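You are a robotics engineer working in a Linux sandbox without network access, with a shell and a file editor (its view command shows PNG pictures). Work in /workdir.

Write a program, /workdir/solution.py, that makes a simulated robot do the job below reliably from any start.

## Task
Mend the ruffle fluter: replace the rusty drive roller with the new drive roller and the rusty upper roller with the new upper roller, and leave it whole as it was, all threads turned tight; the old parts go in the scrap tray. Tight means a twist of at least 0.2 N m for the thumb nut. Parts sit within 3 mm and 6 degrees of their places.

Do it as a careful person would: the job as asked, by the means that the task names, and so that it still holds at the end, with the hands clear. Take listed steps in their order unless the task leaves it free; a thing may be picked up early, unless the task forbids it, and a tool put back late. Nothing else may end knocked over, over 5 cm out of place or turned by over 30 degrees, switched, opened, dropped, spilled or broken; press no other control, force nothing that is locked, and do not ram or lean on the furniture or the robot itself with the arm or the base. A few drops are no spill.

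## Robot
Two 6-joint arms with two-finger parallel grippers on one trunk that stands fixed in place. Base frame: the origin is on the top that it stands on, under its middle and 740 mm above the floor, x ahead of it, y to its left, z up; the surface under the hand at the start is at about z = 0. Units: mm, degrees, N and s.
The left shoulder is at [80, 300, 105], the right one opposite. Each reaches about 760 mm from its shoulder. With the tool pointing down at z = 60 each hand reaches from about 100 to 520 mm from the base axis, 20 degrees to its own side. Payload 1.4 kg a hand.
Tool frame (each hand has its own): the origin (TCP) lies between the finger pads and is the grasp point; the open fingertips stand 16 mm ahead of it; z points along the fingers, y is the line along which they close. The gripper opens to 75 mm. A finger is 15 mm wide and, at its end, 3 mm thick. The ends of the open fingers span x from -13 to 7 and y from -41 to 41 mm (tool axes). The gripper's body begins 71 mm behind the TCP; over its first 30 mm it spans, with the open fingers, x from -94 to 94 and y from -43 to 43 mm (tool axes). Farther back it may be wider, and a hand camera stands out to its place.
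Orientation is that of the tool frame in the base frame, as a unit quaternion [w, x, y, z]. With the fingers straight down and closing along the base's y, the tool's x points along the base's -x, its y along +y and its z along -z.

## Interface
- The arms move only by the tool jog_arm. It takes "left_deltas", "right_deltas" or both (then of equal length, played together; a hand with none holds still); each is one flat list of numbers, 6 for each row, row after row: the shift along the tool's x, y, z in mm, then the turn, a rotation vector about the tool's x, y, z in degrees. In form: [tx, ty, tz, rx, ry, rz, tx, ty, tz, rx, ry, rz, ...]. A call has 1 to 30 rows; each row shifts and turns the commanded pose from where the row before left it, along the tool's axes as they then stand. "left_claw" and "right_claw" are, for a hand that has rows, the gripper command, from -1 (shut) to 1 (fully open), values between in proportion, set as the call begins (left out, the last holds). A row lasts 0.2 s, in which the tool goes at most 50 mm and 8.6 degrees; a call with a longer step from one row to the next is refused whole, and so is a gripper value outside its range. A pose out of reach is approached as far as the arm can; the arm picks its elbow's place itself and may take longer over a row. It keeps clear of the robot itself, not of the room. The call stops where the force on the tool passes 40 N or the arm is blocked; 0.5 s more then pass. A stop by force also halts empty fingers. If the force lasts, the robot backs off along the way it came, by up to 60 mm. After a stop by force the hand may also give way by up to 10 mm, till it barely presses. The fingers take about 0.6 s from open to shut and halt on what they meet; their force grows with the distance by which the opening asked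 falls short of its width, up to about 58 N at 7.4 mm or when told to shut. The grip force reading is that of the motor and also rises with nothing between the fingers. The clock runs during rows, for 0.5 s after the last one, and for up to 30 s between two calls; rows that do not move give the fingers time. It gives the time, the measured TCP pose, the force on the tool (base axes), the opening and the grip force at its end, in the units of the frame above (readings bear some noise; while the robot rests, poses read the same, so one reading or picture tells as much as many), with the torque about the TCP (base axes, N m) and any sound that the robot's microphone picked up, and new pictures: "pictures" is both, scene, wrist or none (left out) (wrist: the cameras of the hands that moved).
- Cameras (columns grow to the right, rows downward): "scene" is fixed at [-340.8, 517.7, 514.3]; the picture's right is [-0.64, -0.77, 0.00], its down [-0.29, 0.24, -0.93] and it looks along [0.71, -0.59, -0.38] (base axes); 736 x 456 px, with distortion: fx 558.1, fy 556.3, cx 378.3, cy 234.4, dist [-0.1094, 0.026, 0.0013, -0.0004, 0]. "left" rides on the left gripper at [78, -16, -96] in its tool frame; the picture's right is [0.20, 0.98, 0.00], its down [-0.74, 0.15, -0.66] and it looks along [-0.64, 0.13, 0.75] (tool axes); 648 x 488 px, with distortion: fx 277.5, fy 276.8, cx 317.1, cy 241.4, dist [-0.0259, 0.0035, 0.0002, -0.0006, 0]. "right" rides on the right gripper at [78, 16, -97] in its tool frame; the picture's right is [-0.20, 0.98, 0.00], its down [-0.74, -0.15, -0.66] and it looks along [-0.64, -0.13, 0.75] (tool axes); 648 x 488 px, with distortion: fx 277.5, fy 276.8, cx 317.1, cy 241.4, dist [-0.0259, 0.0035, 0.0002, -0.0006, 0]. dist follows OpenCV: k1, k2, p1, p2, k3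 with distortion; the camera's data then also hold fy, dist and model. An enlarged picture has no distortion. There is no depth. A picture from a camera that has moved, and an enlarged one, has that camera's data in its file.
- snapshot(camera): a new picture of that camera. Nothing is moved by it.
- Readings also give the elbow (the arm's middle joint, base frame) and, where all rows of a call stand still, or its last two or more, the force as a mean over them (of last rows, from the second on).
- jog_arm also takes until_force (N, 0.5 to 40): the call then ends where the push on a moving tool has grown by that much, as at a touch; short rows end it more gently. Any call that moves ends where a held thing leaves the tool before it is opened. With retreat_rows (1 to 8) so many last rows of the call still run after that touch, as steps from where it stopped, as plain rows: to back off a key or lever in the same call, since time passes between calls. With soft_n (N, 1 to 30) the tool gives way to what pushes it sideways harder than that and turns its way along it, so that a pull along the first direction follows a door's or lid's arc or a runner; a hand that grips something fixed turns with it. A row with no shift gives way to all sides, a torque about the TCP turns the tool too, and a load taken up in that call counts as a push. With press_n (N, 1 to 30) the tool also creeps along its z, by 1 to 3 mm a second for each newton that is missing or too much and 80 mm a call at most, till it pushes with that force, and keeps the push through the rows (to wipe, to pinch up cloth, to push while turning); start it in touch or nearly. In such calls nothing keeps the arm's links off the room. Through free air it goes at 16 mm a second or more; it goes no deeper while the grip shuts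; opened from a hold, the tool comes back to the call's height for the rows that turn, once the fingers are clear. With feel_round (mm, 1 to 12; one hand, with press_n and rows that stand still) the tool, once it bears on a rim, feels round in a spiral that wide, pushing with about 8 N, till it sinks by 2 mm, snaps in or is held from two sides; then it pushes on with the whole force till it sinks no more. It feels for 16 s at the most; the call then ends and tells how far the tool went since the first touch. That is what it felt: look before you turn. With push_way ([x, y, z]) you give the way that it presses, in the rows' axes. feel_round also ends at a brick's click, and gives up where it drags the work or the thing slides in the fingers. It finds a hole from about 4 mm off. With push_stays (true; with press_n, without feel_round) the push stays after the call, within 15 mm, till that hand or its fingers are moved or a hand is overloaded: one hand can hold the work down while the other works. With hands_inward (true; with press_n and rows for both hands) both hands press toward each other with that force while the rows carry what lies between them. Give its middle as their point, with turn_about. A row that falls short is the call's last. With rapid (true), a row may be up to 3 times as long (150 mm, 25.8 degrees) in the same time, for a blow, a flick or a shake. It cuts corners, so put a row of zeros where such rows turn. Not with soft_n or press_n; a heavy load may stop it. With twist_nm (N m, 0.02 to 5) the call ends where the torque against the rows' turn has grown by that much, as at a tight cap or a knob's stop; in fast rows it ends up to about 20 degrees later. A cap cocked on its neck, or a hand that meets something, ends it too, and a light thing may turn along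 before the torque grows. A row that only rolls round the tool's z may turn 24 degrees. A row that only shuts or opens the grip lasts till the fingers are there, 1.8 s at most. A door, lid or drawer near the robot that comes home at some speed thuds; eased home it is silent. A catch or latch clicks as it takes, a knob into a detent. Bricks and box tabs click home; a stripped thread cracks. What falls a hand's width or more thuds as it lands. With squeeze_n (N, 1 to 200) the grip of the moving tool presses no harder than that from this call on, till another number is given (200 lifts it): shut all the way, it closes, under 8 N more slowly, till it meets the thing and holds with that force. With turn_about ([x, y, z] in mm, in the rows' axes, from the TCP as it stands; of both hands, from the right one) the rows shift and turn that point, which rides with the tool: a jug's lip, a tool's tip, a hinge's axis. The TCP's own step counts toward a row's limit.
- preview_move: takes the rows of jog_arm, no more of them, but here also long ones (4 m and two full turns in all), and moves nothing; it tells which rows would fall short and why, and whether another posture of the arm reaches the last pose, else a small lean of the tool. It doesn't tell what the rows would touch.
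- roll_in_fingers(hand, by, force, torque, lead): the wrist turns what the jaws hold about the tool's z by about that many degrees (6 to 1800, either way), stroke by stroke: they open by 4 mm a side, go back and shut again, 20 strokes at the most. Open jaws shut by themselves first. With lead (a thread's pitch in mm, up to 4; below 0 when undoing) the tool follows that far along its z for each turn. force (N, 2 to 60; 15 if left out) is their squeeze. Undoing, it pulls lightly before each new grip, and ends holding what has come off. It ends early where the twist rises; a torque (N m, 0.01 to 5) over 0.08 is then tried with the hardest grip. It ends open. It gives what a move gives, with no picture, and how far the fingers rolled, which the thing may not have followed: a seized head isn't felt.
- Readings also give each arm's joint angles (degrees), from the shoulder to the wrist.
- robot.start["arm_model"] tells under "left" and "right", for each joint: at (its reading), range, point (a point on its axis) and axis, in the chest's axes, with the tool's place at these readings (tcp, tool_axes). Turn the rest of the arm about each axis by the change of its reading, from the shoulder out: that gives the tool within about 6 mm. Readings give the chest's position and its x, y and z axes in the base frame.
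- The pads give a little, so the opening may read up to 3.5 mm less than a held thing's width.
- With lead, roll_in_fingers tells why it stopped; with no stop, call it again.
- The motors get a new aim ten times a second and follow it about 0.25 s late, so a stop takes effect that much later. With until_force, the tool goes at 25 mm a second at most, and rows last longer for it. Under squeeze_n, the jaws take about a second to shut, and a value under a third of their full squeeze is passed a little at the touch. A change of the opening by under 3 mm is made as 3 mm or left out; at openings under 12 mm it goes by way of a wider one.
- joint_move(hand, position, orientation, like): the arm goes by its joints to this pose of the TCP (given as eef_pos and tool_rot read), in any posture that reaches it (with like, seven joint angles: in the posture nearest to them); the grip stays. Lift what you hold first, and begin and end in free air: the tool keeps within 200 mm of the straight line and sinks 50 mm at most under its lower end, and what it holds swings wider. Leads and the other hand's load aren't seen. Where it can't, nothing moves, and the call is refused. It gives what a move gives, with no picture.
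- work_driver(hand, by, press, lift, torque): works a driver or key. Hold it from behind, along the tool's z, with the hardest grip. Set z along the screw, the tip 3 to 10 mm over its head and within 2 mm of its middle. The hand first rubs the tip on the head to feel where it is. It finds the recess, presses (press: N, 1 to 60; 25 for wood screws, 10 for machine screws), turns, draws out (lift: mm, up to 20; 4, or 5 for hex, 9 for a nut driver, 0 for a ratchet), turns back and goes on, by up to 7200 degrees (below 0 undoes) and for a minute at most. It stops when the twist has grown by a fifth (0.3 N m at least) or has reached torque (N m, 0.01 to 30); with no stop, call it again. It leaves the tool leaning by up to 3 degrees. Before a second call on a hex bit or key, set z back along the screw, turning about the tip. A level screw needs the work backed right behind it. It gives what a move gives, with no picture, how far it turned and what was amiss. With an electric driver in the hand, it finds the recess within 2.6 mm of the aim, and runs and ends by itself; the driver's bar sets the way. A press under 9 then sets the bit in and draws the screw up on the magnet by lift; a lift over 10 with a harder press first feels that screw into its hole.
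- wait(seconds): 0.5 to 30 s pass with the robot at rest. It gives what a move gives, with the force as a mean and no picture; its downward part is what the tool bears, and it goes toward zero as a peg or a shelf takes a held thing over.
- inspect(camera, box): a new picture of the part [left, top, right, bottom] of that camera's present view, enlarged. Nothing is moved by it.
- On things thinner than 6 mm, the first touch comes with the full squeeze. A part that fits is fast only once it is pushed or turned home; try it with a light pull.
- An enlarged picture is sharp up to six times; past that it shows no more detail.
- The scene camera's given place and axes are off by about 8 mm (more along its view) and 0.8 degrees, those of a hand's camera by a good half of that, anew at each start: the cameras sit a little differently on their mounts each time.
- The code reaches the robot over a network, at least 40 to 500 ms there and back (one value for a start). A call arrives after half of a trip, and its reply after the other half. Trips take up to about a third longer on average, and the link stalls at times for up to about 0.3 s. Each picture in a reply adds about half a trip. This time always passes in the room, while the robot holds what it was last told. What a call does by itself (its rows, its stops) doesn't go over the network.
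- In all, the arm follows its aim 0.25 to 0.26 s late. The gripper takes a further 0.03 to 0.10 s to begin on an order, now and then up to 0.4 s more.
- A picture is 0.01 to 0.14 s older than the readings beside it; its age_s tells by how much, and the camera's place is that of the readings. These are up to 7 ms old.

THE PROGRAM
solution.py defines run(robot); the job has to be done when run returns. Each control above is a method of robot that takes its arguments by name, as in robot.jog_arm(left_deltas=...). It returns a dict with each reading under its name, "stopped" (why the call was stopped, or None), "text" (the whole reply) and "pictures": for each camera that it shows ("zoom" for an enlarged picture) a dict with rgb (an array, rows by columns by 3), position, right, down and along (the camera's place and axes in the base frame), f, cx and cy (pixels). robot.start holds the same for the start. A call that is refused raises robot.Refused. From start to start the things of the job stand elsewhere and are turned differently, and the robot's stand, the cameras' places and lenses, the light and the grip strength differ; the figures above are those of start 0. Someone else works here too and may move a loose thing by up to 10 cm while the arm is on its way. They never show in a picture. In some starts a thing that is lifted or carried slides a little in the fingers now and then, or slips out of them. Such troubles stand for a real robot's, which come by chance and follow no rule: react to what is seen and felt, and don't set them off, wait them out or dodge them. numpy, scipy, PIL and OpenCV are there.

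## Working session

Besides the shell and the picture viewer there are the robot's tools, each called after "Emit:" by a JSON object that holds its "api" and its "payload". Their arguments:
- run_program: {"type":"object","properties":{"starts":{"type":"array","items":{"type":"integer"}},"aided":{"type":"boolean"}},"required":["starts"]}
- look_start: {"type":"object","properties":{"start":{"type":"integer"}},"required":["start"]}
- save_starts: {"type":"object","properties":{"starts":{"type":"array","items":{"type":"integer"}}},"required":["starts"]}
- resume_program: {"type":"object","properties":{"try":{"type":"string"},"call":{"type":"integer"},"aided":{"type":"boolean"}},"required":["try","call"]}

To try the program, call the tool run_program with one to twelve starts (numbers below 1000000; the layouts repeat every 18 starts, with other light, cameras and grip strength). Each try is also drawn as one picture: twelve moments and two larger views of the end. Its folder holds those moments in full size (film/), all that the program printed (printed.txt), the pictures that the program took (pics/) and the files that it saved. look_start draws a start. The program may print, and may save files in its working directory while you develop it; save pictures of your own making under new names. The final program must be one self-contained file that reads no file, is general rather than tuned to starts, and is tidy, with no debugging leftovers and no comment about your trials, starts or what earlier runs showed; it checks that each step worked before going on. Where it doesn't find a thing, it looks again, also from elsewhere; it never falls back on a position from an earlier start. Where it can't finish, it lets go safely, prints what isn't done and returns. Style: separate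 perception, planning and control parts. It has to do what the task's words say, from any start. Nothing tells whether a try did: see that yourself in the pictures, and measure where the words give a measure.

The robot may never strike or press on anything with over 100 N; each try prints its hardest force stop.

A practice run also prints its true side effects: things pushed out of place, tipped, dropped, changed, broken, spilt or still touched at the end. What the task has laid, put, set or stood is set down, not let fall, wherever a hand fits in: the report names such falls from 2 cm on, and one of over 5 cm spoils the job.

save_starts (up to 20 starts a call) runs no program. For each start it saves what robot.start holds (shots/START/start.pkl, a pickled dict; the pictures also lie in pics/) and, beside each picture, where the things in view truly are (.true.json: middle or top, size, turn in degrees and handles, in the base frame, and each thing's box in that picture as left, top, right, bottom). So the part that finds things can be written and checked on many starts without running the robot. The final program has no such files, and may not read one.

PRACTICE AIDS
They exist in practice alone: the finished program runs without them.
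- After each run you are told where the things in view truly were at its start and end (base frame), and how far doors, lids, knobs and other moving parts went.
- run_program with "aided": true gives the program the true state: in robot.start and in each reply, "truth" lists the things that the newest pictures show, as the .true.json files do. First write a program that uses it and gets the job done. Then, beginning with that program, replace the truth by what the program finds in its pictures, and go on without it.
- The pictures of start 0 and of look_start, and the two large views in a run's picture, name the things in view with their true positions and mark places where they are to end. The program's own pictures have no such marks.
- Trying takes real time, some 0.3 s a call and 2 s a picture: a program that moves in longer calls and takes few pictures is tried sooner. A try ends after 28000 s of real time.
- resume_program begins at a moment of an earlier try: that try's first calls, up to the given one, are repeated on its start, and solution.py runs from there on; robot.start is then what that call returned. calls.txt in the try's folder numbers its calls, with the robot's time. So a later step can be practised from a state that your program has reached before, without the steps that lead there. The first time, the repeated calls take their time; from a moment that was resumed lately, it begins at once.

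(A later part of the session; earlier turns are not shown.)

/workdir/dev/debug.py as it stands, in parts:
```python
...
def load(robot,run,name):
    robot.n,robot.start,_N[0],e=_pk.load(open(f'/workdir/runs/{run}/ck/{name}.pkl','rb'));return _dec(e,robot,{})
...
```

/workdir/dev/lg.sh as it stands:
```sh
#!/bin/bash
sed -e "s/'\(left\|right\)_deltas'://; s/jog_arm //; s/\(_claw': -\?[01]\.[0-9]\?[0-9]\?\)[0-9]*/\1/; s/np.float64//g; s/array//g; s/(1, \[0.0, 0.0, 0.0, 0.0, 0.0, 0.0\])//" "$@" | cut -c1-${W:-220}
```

```bash
cd /workdir && ls runs/018_start6 runs/018_start6/film; cat runs/018_start6/printed.txt; cat runs/018_start0/printed.txt; W=170 dev/lg.sh runs/018_start6/log.txt | head -150
```

```text
runs/018_start6:
calls.txt
ck
film
film.png
fits
log.txt
pics
printed.txt
rec
solution.py

runs/018_start6/film:
00_0s.png
01_48s.png
02_74s.png
03_116s.png
04_173s.png
05_220s.png
06_308s.png
07_386s.png
08_535s.png
09_745s.png
10_832s.png
11_953s.png
The fluter is mended and the rusty rollers are in the scrap tray.
Stopped: the left thumb nut is not where it was. Not done: fit the left thumb nut; fit the right thumb nut; move the hands clear.
CHECKPOINT 0 call 0
> survey
  fit1 score 0.97 n164 f344 d[ 0.8  3.9 -2.5 -0.2 -0.1 -0. ] sd[0.2 0.1 0.3 0.2 0.2 0.2] 0.0s
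>> withdraw left
  #2 t3.1 { (10, [130.1, 105.4, -76.0, -1.7, -1.8, 0.5])} -> p[270.2, 399.8, 179.2] F[3.5, 0.9, 1.5] M[0.0, -0.03, 0.03] op75.0 g0.1  
  fit2 score 0.98 n164 f343 d[-0.4  3.8 -0.5  0.4  0.2 -0.3] sd[0.2 0.1 0.3 0.2 0.2 0.2] 0.0s
>> withdraw right
  #4 t6.4 { (10, [132.1, -105.5, -70.2, 1.9, -2.4, -0.5])} -> p[268.5, -400.7, 180.9] F[2.3, -0.3, 2.7] M[0.02, 0.0, 0.0] op75.0 g0.0  
>> find_fluter left
  #5 t11.0 { (19, [-28.5, -385.7, -5.7, 11.7, -9.9, -1.2])} -> p[288.0, 19.9, 199.5] F[-2.6, 3.8, -2.8] M[-0.01, 0.07, -0.05] op75.0 g0.0  
  fit3 score 0.82 n714 f278 d[ 7.1 -0.3 -1.4 -0.3  1.1  0.6] sd[0.1 0.1 0.2 0.1 0.1 0.1] 2.9s
  #7 t14.9 { (4, [-16.9, 19.7, 16.4, -2.7, 6.3, 11.7])} -> p[311.2, 31.9, 185.1] F[-4.6, 3.8, -4.0] M[-0.04, 0.01, 0.09] op75.0 g0.1  
  fit4 score 0.78 n719 f278 d[-0.4  1.   1.1 -0.2  0.3  0.2] sd[0.1 0.1 0.2 0.1 0.1 0.1] 0.7s
  #9 t18.9 { (11, [-1.4, 7.0, 0.7, -0.4, 0.0, 70.4])} -> p[314.8, 30.8, 183.2] F[-3.2, 4.7, -3.4] M[-0.07, -0.02, 0.02] op75.0 g0.0  
  fit5 score 0.74 n653 f278 d[-2.3 -0.5  0.3 -0.3  0.3 -0.4] sd[0.1 0.2 0.2 0.1 0.1 0.1] 0.5s
>> find_new_rollers (0,280)
>>> search cradle (0,280)
  #11 t23.6 { (15, [236.2, 149.0, -38.7, -5.6, 0.4, -75.2])} -> p[274.2, 296.6, 186.6] F[2.1, 0.0, 2.1] M[0.08, 0.02, -0.03] op75.0 g0.1  
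  fit6 score 0.74 n352 f278 d[ 1.1  0.5  1.   0.   0.2 -0. ] sd[0.1 0.2 0.3 0.2 0.2 0.1] 1.4s
  fit7 score 0.54 n218 f278 d[26.3 54.1 -1.2  0.2 -0.  -0.5] sd[0.4 1.3 1.6 0.3 0.2 0.2] 1.2s
  = sight cradle True [16.3, 273.3, 0.0, 0.0, 0.1, 12.9]  err[0.4, 5.3, -0.5] tilt0 
  fit8 score 0.81 n491 f506 d[ 0.4 -0.4  0.3  0.  -0.2 -0. ] sd[0.3 0.1 0.5 0.1 0.1 0.1] 0.4s
  fit9 score 0.69 n493 f506 d[ 0.3 -0.3  0.2  0.1 -0.2 -0.1] sd[0.4 0.1 0.6 0.1 0.1 0.1] 0.3s
  fit10 score 0.66 n493 f506 d[ 0.4 -0.3  0.2  0.1 -0.2 -0. ] sd[0.4 0.1 0.6 0.1 0.1 0.1] 0.2s
  fit11 score 0.68 n496 f506 d[ 0.4 -0.4  0.2  0.1 -0.2 -0.1] sd[0.4 0.1 0.6 0.1 0.1 0.1] 0.3s
>>> withdraw left
  #14 t29.7 { (8, [19.6, 102.9, 4.6, -2.5, 5.8, -4.7])} -> p[263.3, 398.8, 177.3] F[-1.7, -1.0, -2.7] M[0.0, -0.08, 0.06] op75.0 g0.1  
>> find_fluter right
  #15 t34.3 { (19, [-28.3, 386.5, -2.4, -12.0, -9.7, 1.4])} -> p[289.1, -16.7, 198.1] F[-0.4, -1.0, -0.5] M[-0.03, 0.11, 0.1] op75.0 g0.0  
  fit12 score 0.81 n718 f278 d[7.6 2.  0.4 0.3 0.3 0.4] sd[0.1 0.1 0.2 0.1 0.1 0.1] 3.2s
  #17 t38.9 { (4, [-17.4, -21.1, 14.2, 3.3, 5.1, -9.5])} -> p[313.3, -32.5, 184.7] F[-3.0, -1.7, -2.0] M[0.0, -0.05, -0.03] op75.0 g0.0  
  fit13 score 0.79 n713 f278 d[-0.5 -1.3 -0.2 -0.1  0.4 -0. ] sd[0.1 0.1 0.2 0.1 0.1 0.1] 0.9s
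  #19 t43.1 { (11, [-1.8, -4.8, 0.4, 0.4, 0.1, -70.6])} -> p[312.5, -30.6, 184.9] F[1.0, 2.1, 0.9] M[-0.01, 0.03, -0.04] op75.0 g0.1  
  fit14 score 0.71 n692 f278 d[ 0.3  0.   0.7 -0.  -0.2 -0. ] sd[0.1 0.2 0.2 0.1 0.1 0.1] 0.7s
>> search scrap tray (0,-280)
  #21 t48.1 { (15, [230.2, -159.1, -36.9, 6.3, 1.4, 75.3])} -> p[271.9, -295.7, 191.5] F[1.8, 0.4, 2.4] M[-0.05, 0.02, 0.05] op75.0 g0.0  
  fit15 score 0.98 n303 f278 d[-5.5  1.2 -3.3 -0.6  1.3  0.1] sd[0.4 0.1 0.2 0.2 0.2 0.1] 0.2s
  fit16 score 0.70 n281 f278 d[-12.6  25.6   0.1  -0.2   0.2   1. ] sd[1.1 2.3 2.2 0.4 0.2 0.2] 1.8s
  fit17 score 0.36 n393 f278 d[61.9 -5.3 -2.6  0.2  0.   0.9] sd[1.1 0.3 0.8 0.2 0.2 0.3] 1.7s
  fit18 score 0.33 n329 f278 d[ 8.7 -6.7 -6.2 -0.  -0.9 -0.2] sd[0.4 0.6 0.8 0.2 0.3 0.3] 2.3s
  = sight scrap tray True [3.6, -295.3, -0.0, -0.4, 0.2, -0.1]  err[3.7, -5.2, -0.0] tilt0 
CHECKPOINT 1 call 22
> take_off left thumb nut
>> take_out left thumb nut [-120.0, 133.2, 0.0, 0.0, 0.0, 0.0]
>>> reach_for left thumb nut [-120.0, 133.2, 0.0, 0.0, 0.0, 0.0]
>>>>> withdraw right
  #23 t54.7 { (8, [11.3, -107.1, 14.9, 1.0, 8.6, 4.3])} -> p[266.7, -401.7, 174.8] F[-4.7, 1.9, -5.5] M[-0.1, -0.12, 0.01] op75.0 g0.0  
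  #24 t55.9 {'left_claw': 0.21,  } -> p[264.0, 399.5, 178.0] F[-1.0, 0.3, -1.0] M[0.03, -0.05, 0.03] op45.9 g0.0  
  #25 t60.5 { (19, [-164.9, -307.6, 22.7, 5.7, -2.6, 44.8])} -> p[288.4, 74.4, 177.2] F[-3.0, 3.3, -1.3] M[0.02, 0.04, 0.0] op45.9 g0.0  
  fit19 score 0.82 n682 f278 d[ 0.1 -0.2 -0.1 -0.1  0.   0.3] sd[0.1 0.1 0.3 0.1 0.1 0.1] 0.9s
  fit20 score 0.86 n63 f1121 d[ 0.   0.4  0.  -0.  -0.  -0. ] sd[0.3 0.3 0.4 0.2 0.2 0.3] 0.1s
  = spot left thumb nut True [-20.9, 74.4, 95.0, -0.0, -0.0, -0.0]  err[0.1, 0.4, -0.0] tilt0 
  #28 t63.9 { (4, [4.6, 6.4, 45.3, -1.2, 4.0, 0.6])} -> p[291.4, 75.2, 133.1] F[0.0, 0.9, 1.8] M[0.03, 0.1, 0.03] op45.9 g0.0  
  fit21 score 0.81 n598 f278 d[ 0.6  0.9 -0.2  0.2 -0.2 -0. ] sd[0.1 0.1 0.2 0.1 0.1 0.1] 0.8s
  fit22 score 0.88 n66 f937 d[-0.1 -0.   0.  -0.  -0.   0. ] sd[0.3 0.3 0.3 0.2 0.2 0.3] 0.1s
  = spot left thumb nut True [-21.0, 74.3, 95.0, -0.0, -0.0, 0.0]  err[-0.1, 0.3, 0.0] tilt0 
>>> unscrew left left thumb nut [-0.0, 0.0, 39.0, 67.8, 163.7, -1.8]
  #31 t66.8 {'left_claw': -1.0,  } -> p[291.3, 74.7, 133.0] F[1.2, 0.9, 2.4] M[-0.23, 0.2, 0.02] op24.6 g59.6  
  #32 t69.0 {'rapid': True,  (7, [7.1, -0.6, -9.7, -4.8, -0.2, -91.3])} -> p[288.9, 76.0, 134.0] F[1.7, 0.2, -0.1] M[-0.48, -0.05, -0.1] op24.6 g59.7  
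>>>> regrip left left thumb nut [-21.0, 74.0, 134.0, 67.8, 163.7, -1.8] 90 -90 True
  #33 t70.2 {'left_claw': 0.18,  } -> p[289.4, 76.0, 134.0] F[2.4, -1.2, 0.6] M[-0.05, 0.05, -0.08] op44.7 g0.0  
  #34 t73.6 {'rapid': True,  (13, [6.6, -9.6, 3.6, 11.2, 0.9, 180.8])} -> p[293.6, 76.6, 132.0] F[5.5, -4.4, 1.8] M[0.03, -0.08, 0.11] op44.7 g0.1  
  fit23 score 0.66 n685 f278 d[-3.7 -1.  -0.7  0.1  0.3 -0.2] sd[0.1 0.2 0.2 0.1 0.1 0.1] 1.0s
  fit24 score 0.68 n66 f1002 d[ 0.  -0.1  0.1  0.   0.   0. ] sd[0.2 0.2 0.2 0.2 0.2 0.1] 0.1s
  = spot left thumb nut True [-21.0, 74.0, 95.3, -0.0, -0.0, 0.0]  err[-0.0, -0.0, 0.3] tilt0 
  #37 t76.3 { (1, [-5.1, -0.3, 0.7, 0.2, -0.6, 0.5])} -> p[289.5, 74.2, 131.6] F[1.9, -0.6, 0.2] M[0.01, -0.06, -0.04] op44.7 g0.0  
  #38 t78.1 {'left_claw': -1.0,  } -> p[289.0, 73.7, 131.4] F[3.2, -1.7, 0.1] M[0.33, 0.26, 0.04] op24.6 g60.0  
  #39 t81.5 {'rapid': True,  (13, [15.2, 9.8, -5.7, -11.0, 0.9, -181.1])} -> p[288.4, 76.7, 133.6] F[3.2, -1.7, 0.5] M[-0.55, -0.4, -0.09] op24.6 g60.6  
>>>> regrip left left thumb nut [-21.0, 74.0, 134.0, 67.8, 163.7, -1.8] 90 -90 False
  #40 t83.0 {'left_claw': 0.18,  } -> p[288.5, 76.3, 134.0] F[3.8, -1.9, 0.5] M[-0.05, -0.09, -0.1] op44.7 g0.1  
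  #41 t86.4 {'rapid': True,  (13, [6.0, -12.9, 4.1, 11.2, 0.8, 180.8])} -> p[291.0, 73.6, 131.5] F[4.7, -3.1, 2.5] M[0.04, -0.08, 0.05] op44.7 g0.2  
  #42 t87.6 {'left_claw': -1.0,  } -> p[289.9, 74.0, 131.4] F[2.7, -2.8, 0.6] M[0.09, 0.07, 0.03] op24.6 g59.8  
  #43 t91.0 {'rapid': True,  (13, [14.0, 9.9, -6.1, -11.0, 0.6, -180.9])} -> p[287.8, 76.3, 133.5] F[0.0, -1.3, -0.4] M[-0.51, -0.46, -0.09] op24.6 g60.2  
>>>> regrip left left thumb nut [-21.0, 74.0, 134.0, 67.8, 163.7, -1.8] 90 -90 False
  #44 t92.2 {'left_claw': 0.18,  } -> p[288.0, 76.0, 134.9] F[2.6, -1.6, 0.4] M[-0.07, -0.03, -0.04] op44.7 g0.1  
  #45 t95.6 {'rapid': True,  (13, [6.0, -12.9, 4.1, 11.2, 0.8, 180.8])} -> p[289.9, 74.9, 132.1] F[4.1, -3.0, 3.0] M[0.04, -0.03, 0.03] op44.7 g0.0  
  #46 t96.8 {'left_claw': -1.0,  } -> p[289.6, 74.3, 131.9] F[3.7, -2.3, 1.0] M[-0.12, -0.05, -0.02] op24.6 g60.6  
  #47 t100.2 {'rapid': True,  (13, [13.9, 10.8, -6.0, -11.0, 0.7, -180.7])} -> p[287.7, 76.2, 133.7] F[2.3, -1.8, -0.4] M[-0.39, -0.33, -0.12] op24.6 g60.0  
>>>> regrip left left thumb nut [-21.0, 74.0, 134.0, 67.8, 163.7, -1.8] 90 -90 False
  #48 t101.8 {'left_claw': 0.18,  } -> p[288.5, 75.3, 133.7] F[0.0, -1.6, 1.2] M[0.0, -0.01, -0.02] op44.7 g0.0  
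  #49 t105.2 {'rapid': True,  (13, [4.6, -12.3, 4.2, 11.0, 0.5, 180.9])} -> p[289.4, 74.9, 133.0] F[3.8, -3.5, 1.9] M[0.01, -0.09, 0.04] op44.7 g0.0  
  #50 t106.3 {'left_claw': -1.0,  } -> p[289.3, 74.2, 132.7] F[3.4, -2.7, 0.6] M[0.03, 0.13, 0.04] op24.6 g60.0  
  #51 t109.7 {'rapid': True,  (13, [14.2, 10.5, -5.9, -10.9, 0.8, -180.8])} -> p[288.0, 76.3, 134.8] F[0.1, 0.9, 0.3] M[-0.46, -0.28, -0.12] op24.6 g60.0  
>>>> regrip left left thumb nut [-21.0, 74.0, 134.0, 67.8, 163.7, -1.8] 90 -90 True
  #52 t111.3 {'left_claw': 0.18,  } -> p[288.7, 75.6, 134.3] F[1.4, -0.5, 0.6] M[0.01, 0.02, -0.01] op44.7 g0.0  
  #53 t114.7 {'rapid': True,  (13, [5.5, -12.9, 4.1, 11.2, 0.8, 180.8])} -> p[289.3, 75.2, 133.1] F[3.9, -4.6, 1.7] M[-0.04, -0.11, 0.06] op44.7 g0.1  
  fit25 score 0.65 n688 f278 d[ 0.3  0.1  0.2 -0.   0.1  0. ] sd[0.1 0.2 0.2 0.1 0.1 0.1] 0.8s
  fit26 score 0.73 n66 f971 d[-0.1  0.   0.  -0.  -0.   0. ] sd[0.2 0.2 0.2 0.2 0.2 0.1] 0.1s
  = spot left thumb nut True [-21.1, 74.0, 97.3, -0.0, -0.0, 0.0]  err[-0.1, 0.0, 0.3] tilt0 
  #56 t117.7 {'left_claw': -1.0,  } -> p[289.6, 74.6, 132.6] F[4.0, -2.4, 0.0] M[0.09, 0.11, 0.08] op24.6 g60.5  
  #57 t121.2 {'rapid': True,  (13, [14.6, 10.7, -6.4, -11.1, 0.7, -180.9])} -> p[288.0, 76.3, 134.8] F[0.5, -1.0, -0.8] M[-0.3, -0.15, -0.03] op24.6 g60.1  
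>>>> regrip left left thumb nut [-21.0, 74.0, 134.0, 67.8, 163.7, -1.8] 90 -90 False
  #58 t122.4 {'left_claw': 0.18,  } -> p[287.1, 76.8, 134.9] F[1.6, -0.9, -1.1] M[-0.07, -0.02, -0.05] op44.7 g0.0  
  #59 t125.8 {'rapid': True,  (13, [5.5, -12.4, 4.2, 11.2, 0.8, 180.8])} -> p[290.9, 74.9, 134.0] F[5.0, -3.1, 2.5] M[0.0, -0.03, 0.08] op44.7 g0.0  
  #60 t127.4 {'left_claw': -1.0,  } -> p[290.6, 75.2, 133.9] F[3.4, -2.0, 0.1] M[0.0, 0.03, 0.06] op24.6 g59.6  
  #61 t130.8 {'rapid': True,  (13, [13.8, 10.8, -6.1, -11.1, 0.6, -180.8])} -> p[287.6, 75.1, 136.1] F[4.9, -4.4, 0.8] M[-0.25, -0.08, -0.06] op24.6 g59.6  
>>>> regrip left left thumb nut [-21.0, 74.0, 134.0, 67.8, 163.7, -1.8] 90 -90 False
  #62 t132.4 {'left_claw': 0.18,  } -> p[287.3, 74.3, 135.6] F[0.4, -0.8, 0.5] M[-0.01, -0.02, -0.01] op44.7 g0.1  
  #63 t135.8 {'rapid': True,  (13, [3.7, -12.7, 4.3, 11.2, 0.4, 180.8])} -> p[290.8, 75.4, 134.2] F[4.6, -6.1, 2.5] M[-0.04, -0.04, 0.14] op44.7 g0.0  
  #64 t137.5 {'left_claw': -1.0,  } -> p[290.3, 74.9, 133.9] F[3.7, -4.3, 1.7] M[0.21, 0.22, 0.12] op24.6 g59.8  
  #65 t140.9 {'rapid': True,  (13, [13.8, 10.5, -6.2, -10.9, 0.8, -180.8])} -> p[287.8, 75.9, 135.7] F[2.9, -2.5, 0.2] M[-0.39, -0.34, -0.09] op24.6 g59.9  
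>>>> regrip left left thumb nut [-21.0, 74.0, 134.0, 67.8, 163.7, -1.8] 90 -90 False
  #66 t142.5 {'left_claw': 0.18,  } -> p[287.9, 75.0, 135.7] F[1.6, -1.1, 0.6] M[-0.01, 0.01, 0.01] op44.7 g0.0  
  #67 t145.9 {'rapid': True,  (13, [3.7, -12.7, 4.3, 11.2, 0.4, 180.8])} -> p[289.8, 76.3, 134.7] F[2.9, -2.0, 0.7] M[-0.04, -0.07, 0.08] op44.7 g0.1  
  #68 t147.0 {'left_claw': -1.0,  } -> p[290.5, 75.1, 134.4] F[4.7, -3.4, 3.2] M[0.29, 0.35, 0.08] op24.6 g60.6  
  #69 t150.4 {'rapid': True,  (13, [13.8, 11.5, -6.2, -11.2, 0.6, -180.8])} -> p[287.6, 75.4, 136.8] F[0.5, 0.4, 0.1] M[-0.2, 0.03, -0.11] op24.6 g59.0  
>>>> regrip left left thumb nut [-21.0, 74.0, 134.0, 67.8, 163.7, -1.8] 90 -90 True
  #70 t151.6 {'left_claw': 0.18,  } -> p[287.5, 75.3, 137.8] F[2.7, -1.4, 0.6] M[-0.11, -0.03, -0.06] op44.7 g0.0  
  #71 t155.0 {'rapid': True,  (13, [5.4, -13.3, 4.2, 11.4, 0.8, 180.8])} -> p[291.0, 74.8, 136.2] F[4.8, -5.3, 2.6] M[-0.05, -0.04, 0.07] op44.7 g0.0  
  fit27 score 0.66 n690 f278 d[-0.3  0.3  0.2 -0.   0.1 -0. ] sd[0.1 0.2 0.2 0.1 0.1 0.1] 0.8s
  fit28 score 0.79 n66 f976 d[-0.1 -0.1  0.1  0.  -0.   0. ] sd[0.2 0.2 0.2 0.2 0.2 0.1] 0.1s
  = spot left thumb nut True [-21.0, 74.0, 99.3, -0.0, -0.1, 0.0]  err[-0.1, -0.0, 0.3] tilt0 
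  #74 t158.0 {'left_claw': -1.0,  } -> p[290.5, 74.9, 136.1] F[3.9, -3.4, 1.9] M[0.14, 0.1, 0.07] op24.6 g59.7  
  #75 t161.4 {'rapid': True,  (13, [14.3, 10.1, -6.2, -10.9, 0.6, -180.7])} -> p[288.1, 75.4, 138.1] F[5.4, -4.3, 1.3] M[0.01, 0.05, -0.1] op24.6 g60.0  
>>>> pulls_off left
  #76 t162.6 { (2, [-0.4, -4.4, -12.6, 0.1, 0.2, 0.6])} -> p[287.2, 75.3, 138.9] F[-8.0, 4.7, -11.0] M[-0.66, -0.5, 0.04] op24.6 g60.0  
  #77 t163.6 { (1, [1.7, -0.2, 16.0, -1.4, 0.6, 0.3])} -> p[287.7, 74.5, 138.4] F[2.6, -1.6, 0.6] M[-0.32, -0.26, 0.01] op24.6 g60.1  
>>>> regrip left left thumb nut [-21.0, 74.0, 134.0, 67.8, 163.7, -1.8] 90 -90 False
  #78 t164.8 {'left_claw': 0.18,  } -> p[287.2, 74.6, 138.3] F[0.7, 0.0, -0.4] M[0.01, -0.06, -0.04] op44.7 g0.0  
  #79 t168.2 {'rapid': True,  (13, [4.6, -7.9, 1.0, 12.4, -0.0, 180.1])} -> p[289.7, 75.8, 136.7] F[1.5, -1.7, 0.4] M[0.0, -0.07, 0.07] op44.7 g0.0  
  #80 t169.3 {'left_claw': -1.0,  } -> p[290.4, 75.0, 136.9] F[4.1, -2.5, 1.4] M[0.18, 0.25, 0.03] op24.6 g60.1  
  #81 t172.8 {'rapid': True,  (13, [14.8, 11.0, -6.1, -11.1, 0.8, -181.0])} -> p[287.9, 75.4, 138.7] F[5.1, -4.1, 1.1] M[-0.01, 0.0, -0.1] op24.6 g59.9  
>>>> pulls_off left
  #82 t173.9 { (2, [-0.6, -4.4, -12.0, 0.0, 0.1, 0.3])} -> p[287.3, 75.6, 139.5] F[-7.4, 5.6, -10.1] M[-0.56, -0.46, -0.03] op24.6 g59.8  
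  #83 t174.9 { (1, [1.6, -0.1, 15.2, -1.1, 0.3, 0.6])} -> p[287.9, 74.6, 138.9] F[1.6, -1.2, -0.3] M[-0.25, -0.29, 0.08] op24.6 g60.2  
>>>> regrip left left thumb nut [-21.0, 74.0, 134.0, 67.8, 163.7, -1.8] 90 -90 False
  #84 t176.1 {'left_claw': 0.18,  } -> p[287.4, 74.5, 138.8] F[-0.1, -0.2, -0.3] M[-0.02, -0.04, 0.0] op44.7 g0.0  
  #85 t179.5 {'rapid': True,  (13, [5.0, -8.3, 1.1, 12.3, 0.3, 180.0])} -> p[289.9, 74.2, 137.4] F[0.2, -1.6, -0.6] M[-0.06, -0.09, 0.07] op44.7 g0.0  
  #86 t180.7 {'left_claw': -1.0,  } -> p[289.7, 74.1, 137.2] F[1.9, -0.7, 0.4] M[0.0, 0.07, 0.0] op24.6 g59.7  
  #87 t184.1 {'rapid': True,  (13, [15.2, 9.8, -6.1, -11.1, 0.7, -181.0])} -> p[288.6, 76.0, 139.4] F[5.5, -4.5, 0.8] M[-0.08, -0.03, -0.13] op24.6 g60.5  
>>>> pulls_off left
  #88 t185.3 { (2, [-1.0, -4.3, -12.8, -0.0, 0.0, 0.2])} -> p[288.2, 76.5, 140.2] F[-10.5, 6.6, -10.5] M[-0.73, -0.65, 0.04] op24.6 g60.0  
  #89 t186.2 { (1, [0.7, -0.1, 15.8, -1.5, 0.5, 0.4])} -> p[288.4, 74.7, 139.3] F[0.7, 1.2, 0.7] M[-0.45, -0.4, 0.01] op24.6 g60.3  
>>>> regrip left left thumb nut [-21.0, 74.0, 134.0, 67.8, 163.7, -1.8] 90 -90 False
  #90 t187.4 {'left_claw': 0.18,  } -> p[288.4, 75.3, 139.6] F[-1.4, 1.1, -2.6] M[0.02, -0.05, -0.05] op44.7 g0.0  
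  #91 t190.8 {'rapid': True,  (13, [5.0, -7.7, 1.4, 12.7, 0.3, 180.3])} -> p[289.6, 74.6, 137.9] F[4.0, -5.1, 3.2] M[0.07, -0.03, 0.06] op44.7 g0.1  
  #92 t192.5 {'left_claw': -1.0,  } -> p[289.7, 74.4, 137.8] F[2.7, -3.1, 1.4] M[0.05, 0.1, 0.12] op24.6 g59.8  
  #93 t195.9 {'rapid': True,  (13, [15.0, 10.0, -5.7, -11.0, 0.8, -181.0])} -> p[288.3, 76.0, 140.8] F[5.2, -4.6, 0.3] M[-0.06, -0.01, -0.12] op24.6 g59.8  
>>>> pulls_off left
  #94 t197.0 { (2, [-1.0, -4.1, -14.2, -0.2, 0.0, 0.0])} -> p[288.1, 75.8, 157.5] F[-2.9, 1.7, -2.9] M[-0.05, -0.04, -0.07] op24.6 g59.5  
>>> lift left left thumb nut -3.1
  #95 t198.0 { (1, [-0.1, -1.3, 6.0, 0.5, -0.1, -0.0])} -> p[288.7, 75.3, 155.1] F[2.0, -1.3, 2.7] M[0.05, 0.15, -0.06] op24.6 g59.7  
>>> set_down left left thumb nut [-120.0, 133.2, 0.0, 0.0, 0.0, 0.0]
>>>> carry left left thumb nut [-120.0, 133.2, 18.0, 0.0, 0.0, 0.0]
  #96 t202.8 { (20, [94.9, 82.7, 95.0, 4.8, 3.7, 91.0])} -> p[188.6, 134.7, 53.8] F[0.3, 0.0, 1.3] M[0.08, 0.01, 0.01] op24.6 g59.8  
  fit29 score 1.00 n37 f930 d[ 1.4 -0.9 -0.1 -1.1 -1.3 -0. ] sd[0.6 0.4 0.9 0.8 0.8 0.6] 0.0s
  = gauge left thumb nut True [-119.2, 131.8, 15.7, -1.0, -1.1, 0.3]  err[0.4, -0.9, -0.3] tilt0 grip [0.4, 0.4, 39.1, -68.4, -165.2, 1.0]
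  #98 t205.1 { (5, [1.3, 2.7, 23.6, 0.2, 1.5, -0.4])} -> p[189.9, 134.4, 38.1] F[-0.4, 0.6, 9.0] M[-0.06, -0.16, 0.05] op24.6 g60.0  
>>>> let_go left left thumb nut
  #99 t206.1 { (1, [-2.9, -0.7, -11.0, -0.3, -0.9, -0.5])} -> p[189.8, 134.6, 38.7] F[-0.4, 1.3, -1.6] M[-0.02, -0.04, -0.01] op24.6 g60.0  
```

View /workdir/runs/018_start6/film.png

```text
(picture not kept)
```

View /workdir/runs/018_start0/film.png

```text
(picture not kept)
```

```bash
cd /workdir && W=420 dev/lg.sh runs/018_start5/log.txt | tail -22; echo; grep -h -B3 -A12 "> tighten" runs/018_start6/log.txt | W=260 dev/lg.sh; cat runs/019_start5/log.txt | W=500 dev/lg.sh | head -30
```

```text
  #170 t354.9 {'rapid': True,  (13, [14.7, -10.7, 2.7, 12.4, 0.7, 180.1])} -> p[281.8, -121.1, 138.4] F[4.7, 3.8, 2.3] M[0.02, 0.03, 0.06] op44.9 g0.0  
  #171 t356.6 {'right_claw': -1.0,  } -> p[281.7, -121.4, 138.3] F[1.0, 3.3, 0.7] M[-0.15, 0.09, 0.02] op24.7 g58.2  
  #172 t360.0 {'rapid': True,  (13, [3.1, 14.7, -3.4, -10.9, 0.8, -180.6])} -> p[285.0, -119.9, 141.9] F[1.9, 1.0, 2.1] M[0.08, -0.06, -0.05] op24.7 g58.2  
>>>> pulls_off right
  #173 t361.2 { (2, [-0.1, -3.6, -15.9, 0.0, 0.1, 0.0])} -> p[284.8, -120.8, 156.7] F[-1.1, -2.0, -2.2] M[0.0, -0.08, -0.01] op24.7 g58.0  
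>>> lift right right thumb nut -2.9
  #174 t362.2 { (1, [0.9, -0.6, 7.5, 0.3, 0.0, 0.1])} -> p[285.2, -119.4, 154.5] F[1.7, 0.3, 1.9] M[-0.12, -0.03, -0.03] op24.7 g58.1  
>>> set_down right right thumb nut [-120.0, -123.2, 0.0, 0.0, 0.0, 15.0]
>>>> carry right right thumb nut [-120.0, -123.2, 18.0, 0.0, 0.0, 15.0]
  #175 t366.9 { (19, [25.5, 150.0, 90.9, 4.5, 2.6, 75.1])} -> p[145.4, -169.8, 70.4] F[-1.1, 0.5, 1.2] M[-0.04, 0.05, -0.03] op24.7 g57.8  right hand out of reach, approached as far as the arm can: row 19 (row 19: the arm would meet the robot's body; short by 18.0 mm and 0.0 degrees)
  fit41 score 1.00 n39 f931 d[ 3.   2.5 -0.2  1.6 -1.9  0. ] sd[0.6 0.5 0.9 0.9 0.9 0.6] 0.0s
  = gauge right thumb nut True [-117.9, -120.1, 34.6, 2.0, -1.7, 14.9]  err[-1.3, 3.2, 3.6] tilt1 grip [-1.9, -0.3, 39.4, 68.7, -165.9, -0.6]
  #177 t368.6 { (9, [3.7, 0.7, 39.1, -0.2, 2.5, -0.0])} -> p[145.5, -169.7, 69.9] F[-1.2, -0.9, 1.2] M[-0.01, 0.03, -0.04] op24.7 g58.3  right hand out of reach, approached as far as the arm can: row 2 (row 2: the arm would meet the robot's body; short by 4.0 mm and 0.0 degrees)
>>>> let_go right right thumb nut
  #178 t369.6 { (1, [-3.8, -0.6, -44.3, -0.2, -3.2, 0.1])} -> p[146.5, -172.2, 108.0] F[-1.4, 1.0, -3.4] M[0.09, -0.07, -0.02] op24.7 g57.7  
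  #179 t370.8 {'right_claw': 0.15,  } -> p[146.5, -171.7, 108.1] F[0.2, 0.6, -2.7] M[0.02, -0.05, -0.02] op43.7 g0.1  
  #180 t372.4 { (4, [-4.9, -2.4, -83.6, 0.1, -1.4, 0.2])} -> p[145.3, -175.5, 189.4] F[0.0, -2.5, -3.8] M[0.03, -0.05, 0.02] op43.7 g0.1  right hand out of reach, approached as far as the arm can: row 4 (row 4: joint 4 at its end (1 is at the shoulder); short by 3.0 mm and 0.0 degrees)
  fit42 score 0.34 n56 f1241 d[17.6  6.   1.7  0.5 -0.7  0.2] sd[0.6 0.6 1.5 0.4 0.4 3.2] 0.4s
  = spot right thumb nut False [-120.0, -123.2, 0.0, 0.0, 0.0, 15.0]  err[-13.0, -13.2, 6.0] tilt75 
!! set_down the right thumb nut is not where it was set down
!! take_out the right thumb nut is not where it was set down
!! take_off the right thumb nut is not where it was set down

  #401 t758.8 {'rapid': True,  (12, [5.6, 0.7, -6.3, 1.4, -2.6, -181.1])} -> p[289.6, 75.3, 132.4] F[4.8, -3.4, 3.1] M[0.05, 0.11, -0.06] op44.7 g0.0  
  #402 t760.5 {'left_claw': -1.0,  } -> p[289.1, 75.7, 132.2] F[1.3, -2.2, 0.6] M[0.06, 0.06, 0.0] op24.6 g59.8  
  #403 t763.9 {'rapid': True, 'twist_nm': 0.25,  (13, [1.9, -2.5, 6.8, -1.7, 1.9, 181.2])} -> p[290.4, 75.8, 131.5] F[-1.6, 1.1, 0.8] M[0.01, 0.14, -0.1] op24.6 g60.3 stopped in row 9 (left hand): the torque grew by the amount asked; the commanded pose is now 
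>>> tighten left left thumb nut
  #404 t764.8 { (1, [0.0, 0.0, 0.0, 0.0, 0.0, 1.5])} -> p[289.9, 75.4, 131.5] F[-3.7, 4.6, 0.7] M[-0.1, -0.09, 0.12] op24.6 g60.5  
  #405 t765.8 { (1, [0.0, 0.0, 0.0, 0.0, 0.0, 1.5])} -> p[290.0, 75.1, 131.4] F[-1.1, 1.2, -0.4] M[-0.03, -0.11, 0.16] op24.6 g60.0  
  #406 t766.8 { (1, [0.0, 0.0, 0.0, 0.0, 0.0, 1.5])} -> p[289.9, 75.3, 131.4] F[0.9, -1.6, 1.0] M[-0.06, -0.2, 0.43] op24.6 g60.7  
  #407 t767.8 { (1, [0.0, 0.0, 0.0, 0.0, 0.0, 1.5])} -> p[290.0, 75.1, 131.4] F[0.4, -1.9, 1.4] M[-0.05, -0.45, 0.34] op24.6 g60.2  
  #408 t768.8 { (1, [0.0, 0.0, 0.0, 0.0, 0.0, 1.5])} -> p[289.9, 75.3, 131.3] F[-1.5, 0.6, 0.4] M[0.0, -0.27, 0.39] op24.6 g60.4  
  #409 t769.7 { (1, [0.0, 0.0, 0.0, 0.0, 0.0, 1.5])} -> p[290.1, 75.2, 131.3] F[0.3, -2.2, 1.3] M[0.0, -0.47, 0.43] op24.6 g59.8  
  #410 t770.7 { (1, [0.0, 0.0, 0.0, 0.0, 0.0, 1.5])} -> p[290.0, 75.3, 131.3] F[-0.8, -0.9, 0.8] M[-0.06, -0.31, 0.53] op24.6 g60.0  
>>> let_go left left thumb nut
  #411 t771.7 { (1, [-0.5, -0.5, -0.1, -0.0, 0.3, -4.5])} -> p[290.2, 75.3, 131.2] F[0.3, 0.6, -1.2] M[-0.1, -0.16, -0.05] op24.6 g59.9  
  #412 t772.8 {'left_claw': 0.15,  } -> p[290.1, 75.2, 131.3] F[0.4, 0.2, 0.5] M[-0.03, 0.01, -0.06] op43.5 g0.1  
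  #413 t774.4 { (4, [-1.4, -2.2, -50.1, -4.0, -5.4, 0.1])} -> p[291.1, 74.4, 176.1] F[0.4, 0.4, -2.2] M[-0.06, -0.02, -0.04] op43.5 g0.1  
  fit95 score 0.77 n624 f278 d[-0.7 -1.1  0.8 -0.3  0.1 -0.3] sd[0.1 0.2 0.3 0.1 0.1 0.1] 0.8s
--
  #483 t931.0 {'rapid': True,  (12, [7.5, 21.0, -4.0, -15.6, -0.2, -180.9])} -> p[331.7, -70.1, 132.4] F[5.9, 5.0, 2.4] M[-0.07, -0.06, -0.06] op44.4 g0.0  
  #484 t932.1 {'right_claw': -1.0,  } -> p[329.6, -72.2, 132.1] F[3.9, 2.7, 2.1] M[-0.22, 0.33, -0.06] op24.9 g59.9  
  #485 t936.3 {'rapid': True, 'twist_nm': 0.25,  (13, [20.1, -17.1, 2.1, 14.9, 2.2, 180.9])} -> p[333.7, -73.4, 130.8] F[-2.1, 0.9, -0.1] M[-0.34, 0.0, -0.11] op24.9 g59.6 stopped in row 9 (right hand): the torque grew by the amount asked; the commanded pose i
>>> tighten right right thumb nut
  #486 t937.3 { (1, [0.0, -0.0, 0.0, 0.1, -0.0, 1.5])} -> p[334.0, -73.6, 130.9] F[-0.1, -0.2, 0.6] M[-0.25, 0.06, 0.08] op24.9 g59.9  
  #487 t938.3 { (1, [0.0, -0.0, 0.0, 0.1, -0.0, 1.5])} -> p[334.0, -73.5, 131.0] F[4.3, 3.3, 3.5] M[-0.01, 0.08, 0.2] op24.9 g59.6  
  #488 t939.3 { (1, [0.0, -0.0, 0.0, 0.1, -0.0, 1.5])} -> p[334.2, -73.9, 130.7] F[-1.3, -2.2, -0.8] M[0.3, -0.01, 0.41] op24.9 g60.3  
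  #489 t940.2 { (1, [0.0, -0.0, 0.0, 0.1, -0.0, 1.5])} -> p[334.4, -74.1, 130.9] F[0.1, -0.8, -0.7] M[0.35, -0.13, 0.48] op24.9 g60.2  
  #490 t941.2 { (1, [0.0, -0.0, 0.0, 0.1, -0.0, 1.5])} -> p[334.3, -73.9, 130.8] F[2.7, -0.8, 1.0] M[0.44, -0.1, 0.41] op24.9 g60.1  
  #491 t942.2 { (1, [0.0, -0.0, 0.0, 0.1, -0.0, 1.5])} -> p[334.3, -73.9, 130.8] F[2.7, -0.6, 1.3] M[0.39, -0.08, 0.38] op24.9 g59.7  
  #492 t943.2 { (1, [0.0, -0.0, 0.0, 0.1, -0.0, 1.5])} -> p[334.3, -74.1, 130.7] F[-0.4, -1.6, -0.9] M[0.15, 0.0, 0.52] op24.9 g59.9  
>>> let_go right right thumb nut
  #493 t944.2 { (1, [-0.6, -0.5, 0.1, -0.2, 0.2, -4.5])} -> p[334.0, -73.9, 130.7] F[-4.1, -2.6, 0.5] M[-0.03, -0.13, -0.14] op24.9 g60.4  
  #494 t945.3 {'right_claw': 0.15,  } -> p[334.2, -74.0, 130.8] F[-3.0, -2.0, -1.6] M[0.02, -0.02, -0.09] op43.8 g0.1  
  #495 t946.7 { (3, [-2.0, -0.2, -50.9, -2.5, -3.9, 0.1])} -> p[334.9, -74.8, 173.5] F[1.0, 0.5, -2.4] M[0.03, -0.12, -0.05] op43.8 g0.0  
  fit108 score 0.69 n625 f278 d[ 0.4 -0.2  0.5  0.2  0.3 -0.4] sd[0.1 0.1 0.2 0.1 0.1 0.1] 1.0s
CHECKPOINT 0 call 0
> survey
  fit1 score 0.98 n164 f343 d[ 1.  -1.9  2.6 -0.   0.   0.1] sd[0.2 0.1 0.3 0.2 0.2 0.2] 0.0s
>> withdraw left
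  #2 t3.2 { (10, [126.7, 104.7, -69.9, -1.6, -3.1, 0.4])} -> p[267.9, 400.3, 180.7] F[5.7, 1.8, 4.3] M[-0.04, -0.06, 0.07] op75.0 g0.0  
  fit2 score 0.99 n164 f340 d[-4.9  4.1 -4.2  0.2 -0.3 -0.1] sd[0.2 0.1 0.3 0.1 0.2 0.2] 0.0s
>> withdraw right
  #4 t6.5 { (10, [132.6, -105.1, -69.3, 1.6, -2.4, -0.3])} -> p[269.1, -401.5, 180.6] F[3.4, 0.4, 1.9] M[0.01, -0.08, -0.03] op75.0 g0.1  
>> find_fluter left
  #5 t11.1 { (19, [-28.9, -386.3, -4.2, 12.0, -9.6, -1.2])} -> p[289.3, 19.4, 199.9] F[-2.8, 3.5, -2.7] M[0.0, 0.06, -0.02] op75.0 g0.1  
  fit3 score 0.80 n448 f278 d[-13.   -4.7  -1.9   0.9   3.8   2.8] sd[0.2 0.1 0.3 0.1 0.1 0.1] 1.6s
  #7 t14.9 { (4, [31.8, -23.0, 16.5, -2.2, 8.6, 10.5])} -> p[264.6, -7.8, 183.2] F[-1.5, 1.3, -0.6] M[-0.01, -0.05, 0.04] op75.0 g0.0  
  fit4 score 0.77 n718 f278 d[-0.6 -1.4  1.6 -0.2  0.2 -0.1] sd[0.1 0.1 0.2 0.1 0.1 0.1] 0.6s
  #9 t19.1 { (11, [-6.1, 4.7, -3.9, 0.6, -4.1, 70.1])} -> p[265.7, -8.5, 184.9] F[-1.5, 2.6, -2.4] M[0.01, 0.04, 0.02] op75.0 g0.1  
  fit5 score 0.69 n590 f278 d[-0.  -0.1  2.2 -0.5  0.  -0.3] sd[0.1 0.3 0.3 0.1 0.1 0.1] 0.5s
>> find_new_rollers (0,280)
>>> search cradle (0,280)
  #11 t23.7 { (14, [252.7, 130.9, -46.1, -5.3, 2.8, -64.9])} -> p[222.8, 257.9, 188.7] F[2.5, -1.5, 1.9] M[0.0, -0.1, -0.02] op75.0 g0.0  
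  fit6 score 0.65 n267 f278 d[-20.2  -0.4  -1.4   0.2   0.    0.8] sd[0.2 0.2 0.4 0.3 0.3 0.2] 0.9s
  fit7 score 0.48 n203 f278 d[-7.8 80.8 -2.3  0.1 -0.1  0.6] sd[1.8 1.4 2.6 0.3 0.3 0.3] 0.9s
  = sight cradle True [-14.5, 305.4, -0.0, 0.1, -0.0, 35.0]  err[-4.5, 4.3, -0.5] tilt0 
  fit8 score 0.86 n515 f479 d[-0.2  0.   0.4 -0.   0.3 -0.1] sd[0.3 0.1 0.5 0.1 0.2 0.1] 0.2s
  fit9 score 0.84 n450 f479 d[-0.2  0.1  0.   0.   0.2 -0.1] sd[0.3 0.1 0.6 0.1 0.2 0.1] 0.2s
  fit10 score 0.71 n530 f479 d[-0.2  0.1  0.1  0.   0.2 -0.1] sd[0.3 0.1 0.6 0.1 0.2 0.1] 0.2s
  fit11 score 0.72 n517 f479 d[-0.1  0.1  0.1  0.   0.2 -0.1] sd[0.3 0.1 0.6 0.1 0.2 0.1] 0.2s
>>> withdraw left
  #14 t30.8 { (11, [-15.2, 140.5, 16.3, -3.6, 6.0, -15.6])} -> p[256.3, 392.9, 174.1] F[3.0, -0.5, 2.8] M[0.0, 0.04, 0.02] op75.0 g0.1  
>> find_fluter right
  #15 t35.4 { (19, [-28.1, 386.9, -2.6, -12.0, -9.7, 1.4])} -> p[289.2, -19.2, 200.4] F[-4.1, -5.0, -3.6] M[0.01, 0.05, 0.05] op75.0 g0.0  
  fit12 score 0.81 n604 f278 d[ 8.2 -1.4  0.5  0.4 -2.3  2.3] sd[0.1 0.2 0.2 0.1 0.1 0.1] 2.7s
```

```bash
cd /workdir && python3 - <<'E'
import json,glob,pickle
for s in range(18):
    T={}
    for f in glob.glob(f'shots/{s}/**/*.true.json',recursive=True):
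        d=json.load(open(f))
        for t in (d if isinstance(d,list) else d['things']):
            T[(t['name'],tuple(t.get('centre',t.get('top',[]))))]=t
    print(s,[(n,c,t.get('size'),t.get('yaw')) for (n,c),t in T.items() if n in('leaflet','fluter yoke','roller cradle')])
    if s==0: print([(n,c,t.get('size')) for (n,c),t in T.items()])
st=pickle.load(open('shots/0/start.pkl','rb'))
print(st['arm_model']['left'])
E
```

```text
0 [('fluter yoke', (310.0, -100.0, 101.0), [170.0, 60.0, 24.0], -90.0), ('roller cradle', (240.0, 177.0, 19.0), [200.0, 150.0, 37.0], -102.0), ('leaflet', (579.0, -70.0, 133.0), [420.0, 193.0, 265.0], -83.0)]
[('new drive roller', (200.0, 175.0, 35.0), [46.0, 46.0, 190.0]), ('new upper roller', (280.0, 168.0, 35.0), [28.0, 28.0, 170.0]), ('fluter yoke', (310.0, -100.0, 101.0), [170.0, 60.0, 24.0]), ('thumb nut', (289.0, -26.0, 112.0), [26.0, 26.0, 34.0]), ('thumb nut', (331.0, -174.0, 112.0), [26.0, 26.0, 34.0]), ('rusty drive roller', (310.0, -110.0, 52.0), [46.0, 46.0, 190.0]), ('rusty upper roller', (310.0, -100.0, 80.0), [28.0, 28.0, 170.0]), ('scrap tray', (310.0, -390.0, 4.0), [240.0, 210.0]), ('scrap tray', (310.0, -390.0, 15.0), [250.0, 220.0, 30.0]), ('roller cradle', (240.0, 177.0, 19.0), [200.0, 150.0, 37.0]), ('fabric remnant', (345.0, 510.0, 15.0), [220.0, 240.0, 30.0]), ('leaflet', (579.0, -70.0, 133.0), [420.0, 193.0, 265.0]), ('fabric remnant', (625.0, 510.0, 15.0), [220.0, 240.0, 30.0]), ('notions box', (80.0, 572.0, 60.0), [170.0, 115.0, 120.0]), ('fabric remnant', (345.0, -710.0, 15.0), [220.0, 240.0, 30.0])]
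1 [('fluter yoke', (310.0, -50.0, 101.0), [170.0, 60.0, 24.0], -90.0), ('roller cradle', (292.0, 249.0, 19.0), [200.0, 150.0, 37.0], -96.0), ('leaflet', (611.0, -85.0, 133.0), [420.0, 193.0, 265.0], -101.0)]
2 [('fluter yoke', (310.0, -100.0, 101.0), [170.0, 60.0, 24.0], -90.0), ('roller cradle', (306.0, 184.0, 19.0), [200.0, 150.0, 37.0], -85.0), ('leaflet', (593.0, -181.0, 133.0), [420.0, 193.0, 265.0], -97.0)]
3 [('fluter yoke', (310.0, -50.0, 101.0), [170.0, 60.0, 24.0], -90.0), ('roller cradle', (250.0, 195.0, 19.0), [200.0, 150.0, 37.0], -96.0), ('leaflet', (507.0, 78.0, 133.0), [420.0, 193.0, 265.0], -89.0)]
4 [('fluter yoke', (310.0, 50.0, 101.0), [170.0, 60.0, 24.0], -90.0), ('roller cradle', (393.0, 348.0, 19.0), [200.0, 150.0, 37.0], -99.0), ('leaflet', (616.0, -63.0, 133.0), [420.0, 193.0, 265.0], -83.0)]
5 [('fluter yoke', (260.0, -50.0, 101.0), [170.0, 60.0, 24.0], -90.0), ('roller cradle', (250.0, 251.0, 19.0), [200.0, 150.0, 37.0], -55.0), ('leaflet', (573.0, -31.0, 133.0), [420.0, 193.0, 265.0], -104.0)]
6 [('fluter yoke', (310.0, 0.0, 101.0), [170.0, 60.0, 24.0], -90.0), ('roller cradle', (326.0, 268.0, 19.0), [200.0, 150.0, 37.0], -77.0), ('leaflet', (559.0, 47.0, 133.0), [420.0, 193.0, 265.0], -95.0)]
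7 [('fluter yoke', (260.0, 0.0, 101.0), [170.0, 60.0, 24.0], -90.0), ('roller cradle', (252.0, 300.0, 19.0), [200.0, 150.0, 37.0], -55.0), ('leaflet', (539.0, 108.0, 133.0), [420.0, 193.0, 265.0], -91.0)]
8 [('fluter yoke', (310.0, 0.0, 101.0), [170.0, 60.0, 24.0], -90.0), ('roller cradle', (287.0, 303.0, 19.0), [200.0, 150.0, 37.0], -102.0), ('leaflet', (591.0, -121.0, 133.0), [420.0, 193.0, 265.0], -103.0)]
9 [('fluter yoke', (310.0, 0.0, 101.0), [170.0, 60.0, 24.0], -90.0), ('roller cradle', (237.0, 226.0, 19.0), [200.0, 150.0, 37.0], -66.0), ('leaflet', (567.0, 99.0, 133.0), [420.0, 193.0, 265.0], -79.0)]
10 [('fluter yoke', (260.0, 50.0, 101.0), [170.0, 60.0, 24.0], -90.0), ('roller cradle', (313.0, 317.0, 19.0), [200.0, 150.0, 37.0], -90.0), ('leaflet', (551.0, 125.0, 133.0), [420.0, 193.0, 265.0], -95.0)]
11 [('fluter yoke', (310.0, 0.0, 101.0), [170.0, 60.0, 24.0], -90.0), ('roller cradle', (308.0, 274.0, 19.0), [200.0, 150.0, 37.0], -97.0), ('leaflet', (623.0, -44.0, 133.0), [420.0, 193.0, 265.0], -103.0)]
12 [('fluter yoke', (260.0, 50.0, 101.0), [170.0, 60.0, 24.0], -90.0), ('roller cradle', (293.0, 328.0, 19.0), [200.0, 150.0, 37.0], -101.0), ('leaflet', (576.0, 114.0, 133.0), [420.0, 193.0, 265.0], -95.0)]
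13 [('fluter yoke', (310.0, 0.0, 101.0), [170.0, 60.0, 24.0], -90.0), ('roller cradle', (289.0, 263.0, 19.0), [200.0, 150.0, 37.0], -69.0), ('leaflet', (605.0, 92.0, 133.0), [420.0, 193.0, 265.0], -84.0)]
14 [('fluter yoke', (310.0, 0.0, 101.0), [170.0, 60.0, 24.0], -90.0), ('roller cradle', (294.0, 246.0, 19.0), [200.0, 150.0, 37.0], -107.0), ('leaflet', (601.0, 17.0, 133.0), [420.0, 193.0, 265.0], -100.0)]
15 [('fluter yoke', (310.0, 50.0, 101.0), [170.0, 60.0, 24.0], -90.0), ('roller cradle', (308.0, 304.0, 19.0), [200.0, 150.0, 37.0], -85.0), ('leaflet', (584.0, -74.0, 133.0), [420.0, 193.0, 265.0], -75.0)]
16 [('fluter yoke', (260.0, -100.0, 101.0), [170.0, 60.0, 24.0], -90.0), ('roller cradle', (269.0, 187.0, 19.0), [200.0, 150.0, 37.0], -55.0), ('leaflet', (538.0, 2.0, 133.0), [420.0, 193.0, 265.0], -87.0)]
17 [('fluter yoke', (310.0, 0.0, 101.0), [170.0, 60.0, 24.0], -90.0), ('roller cradle', (346.0, 242.0, 19.0), [200.0, 150.0, 37.0], -79.0), ('leaflet', (586.0, 23.0, 133.0), [420.0, 193.0, 265.0], -85.0)]
{'at': [0.47, 25.06, 0.0, 76.12, 79.31, 89.51, 0.61], 'range': [[-148.0, 173.0], [-88.0, 118.0], [0.0, 0.0], [2.0, 175.0], [-88.0, 88.0], [2.0, 178.0], [-118.0, 118.0]], 'point': [[60.0, 300.0, -40.9], [80.0, 299.8, 0.0], [80.0, 299.8, 0.0], [191.8, 298.9, 239.2], [443.8, 296.8, 250.6], [482.6, 296.5, 176.2], [442.8, 296.5, 141.3]], 'axis': [[0.0, 0.0, -1.0], [0.0083, 1.0, 0.0], [0.0, 0.0, 0.0], [0.0083, 1.0, 0.0], [0.0083, 1.0, 0.0], [0.9999, -0.0083, -0.0085], [0.0086, 0.0084, 0.9999]], 'slides': [False, False, False, False, False, False, False], 'tcp': [397.7, 295.3, 10.7], 'tool_axes': [[-1.0, -0.0024, 0.0086], [-0.0025, 1.0, -0.0084], [-0.0086, -0.0084, -0.9999]]}
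```

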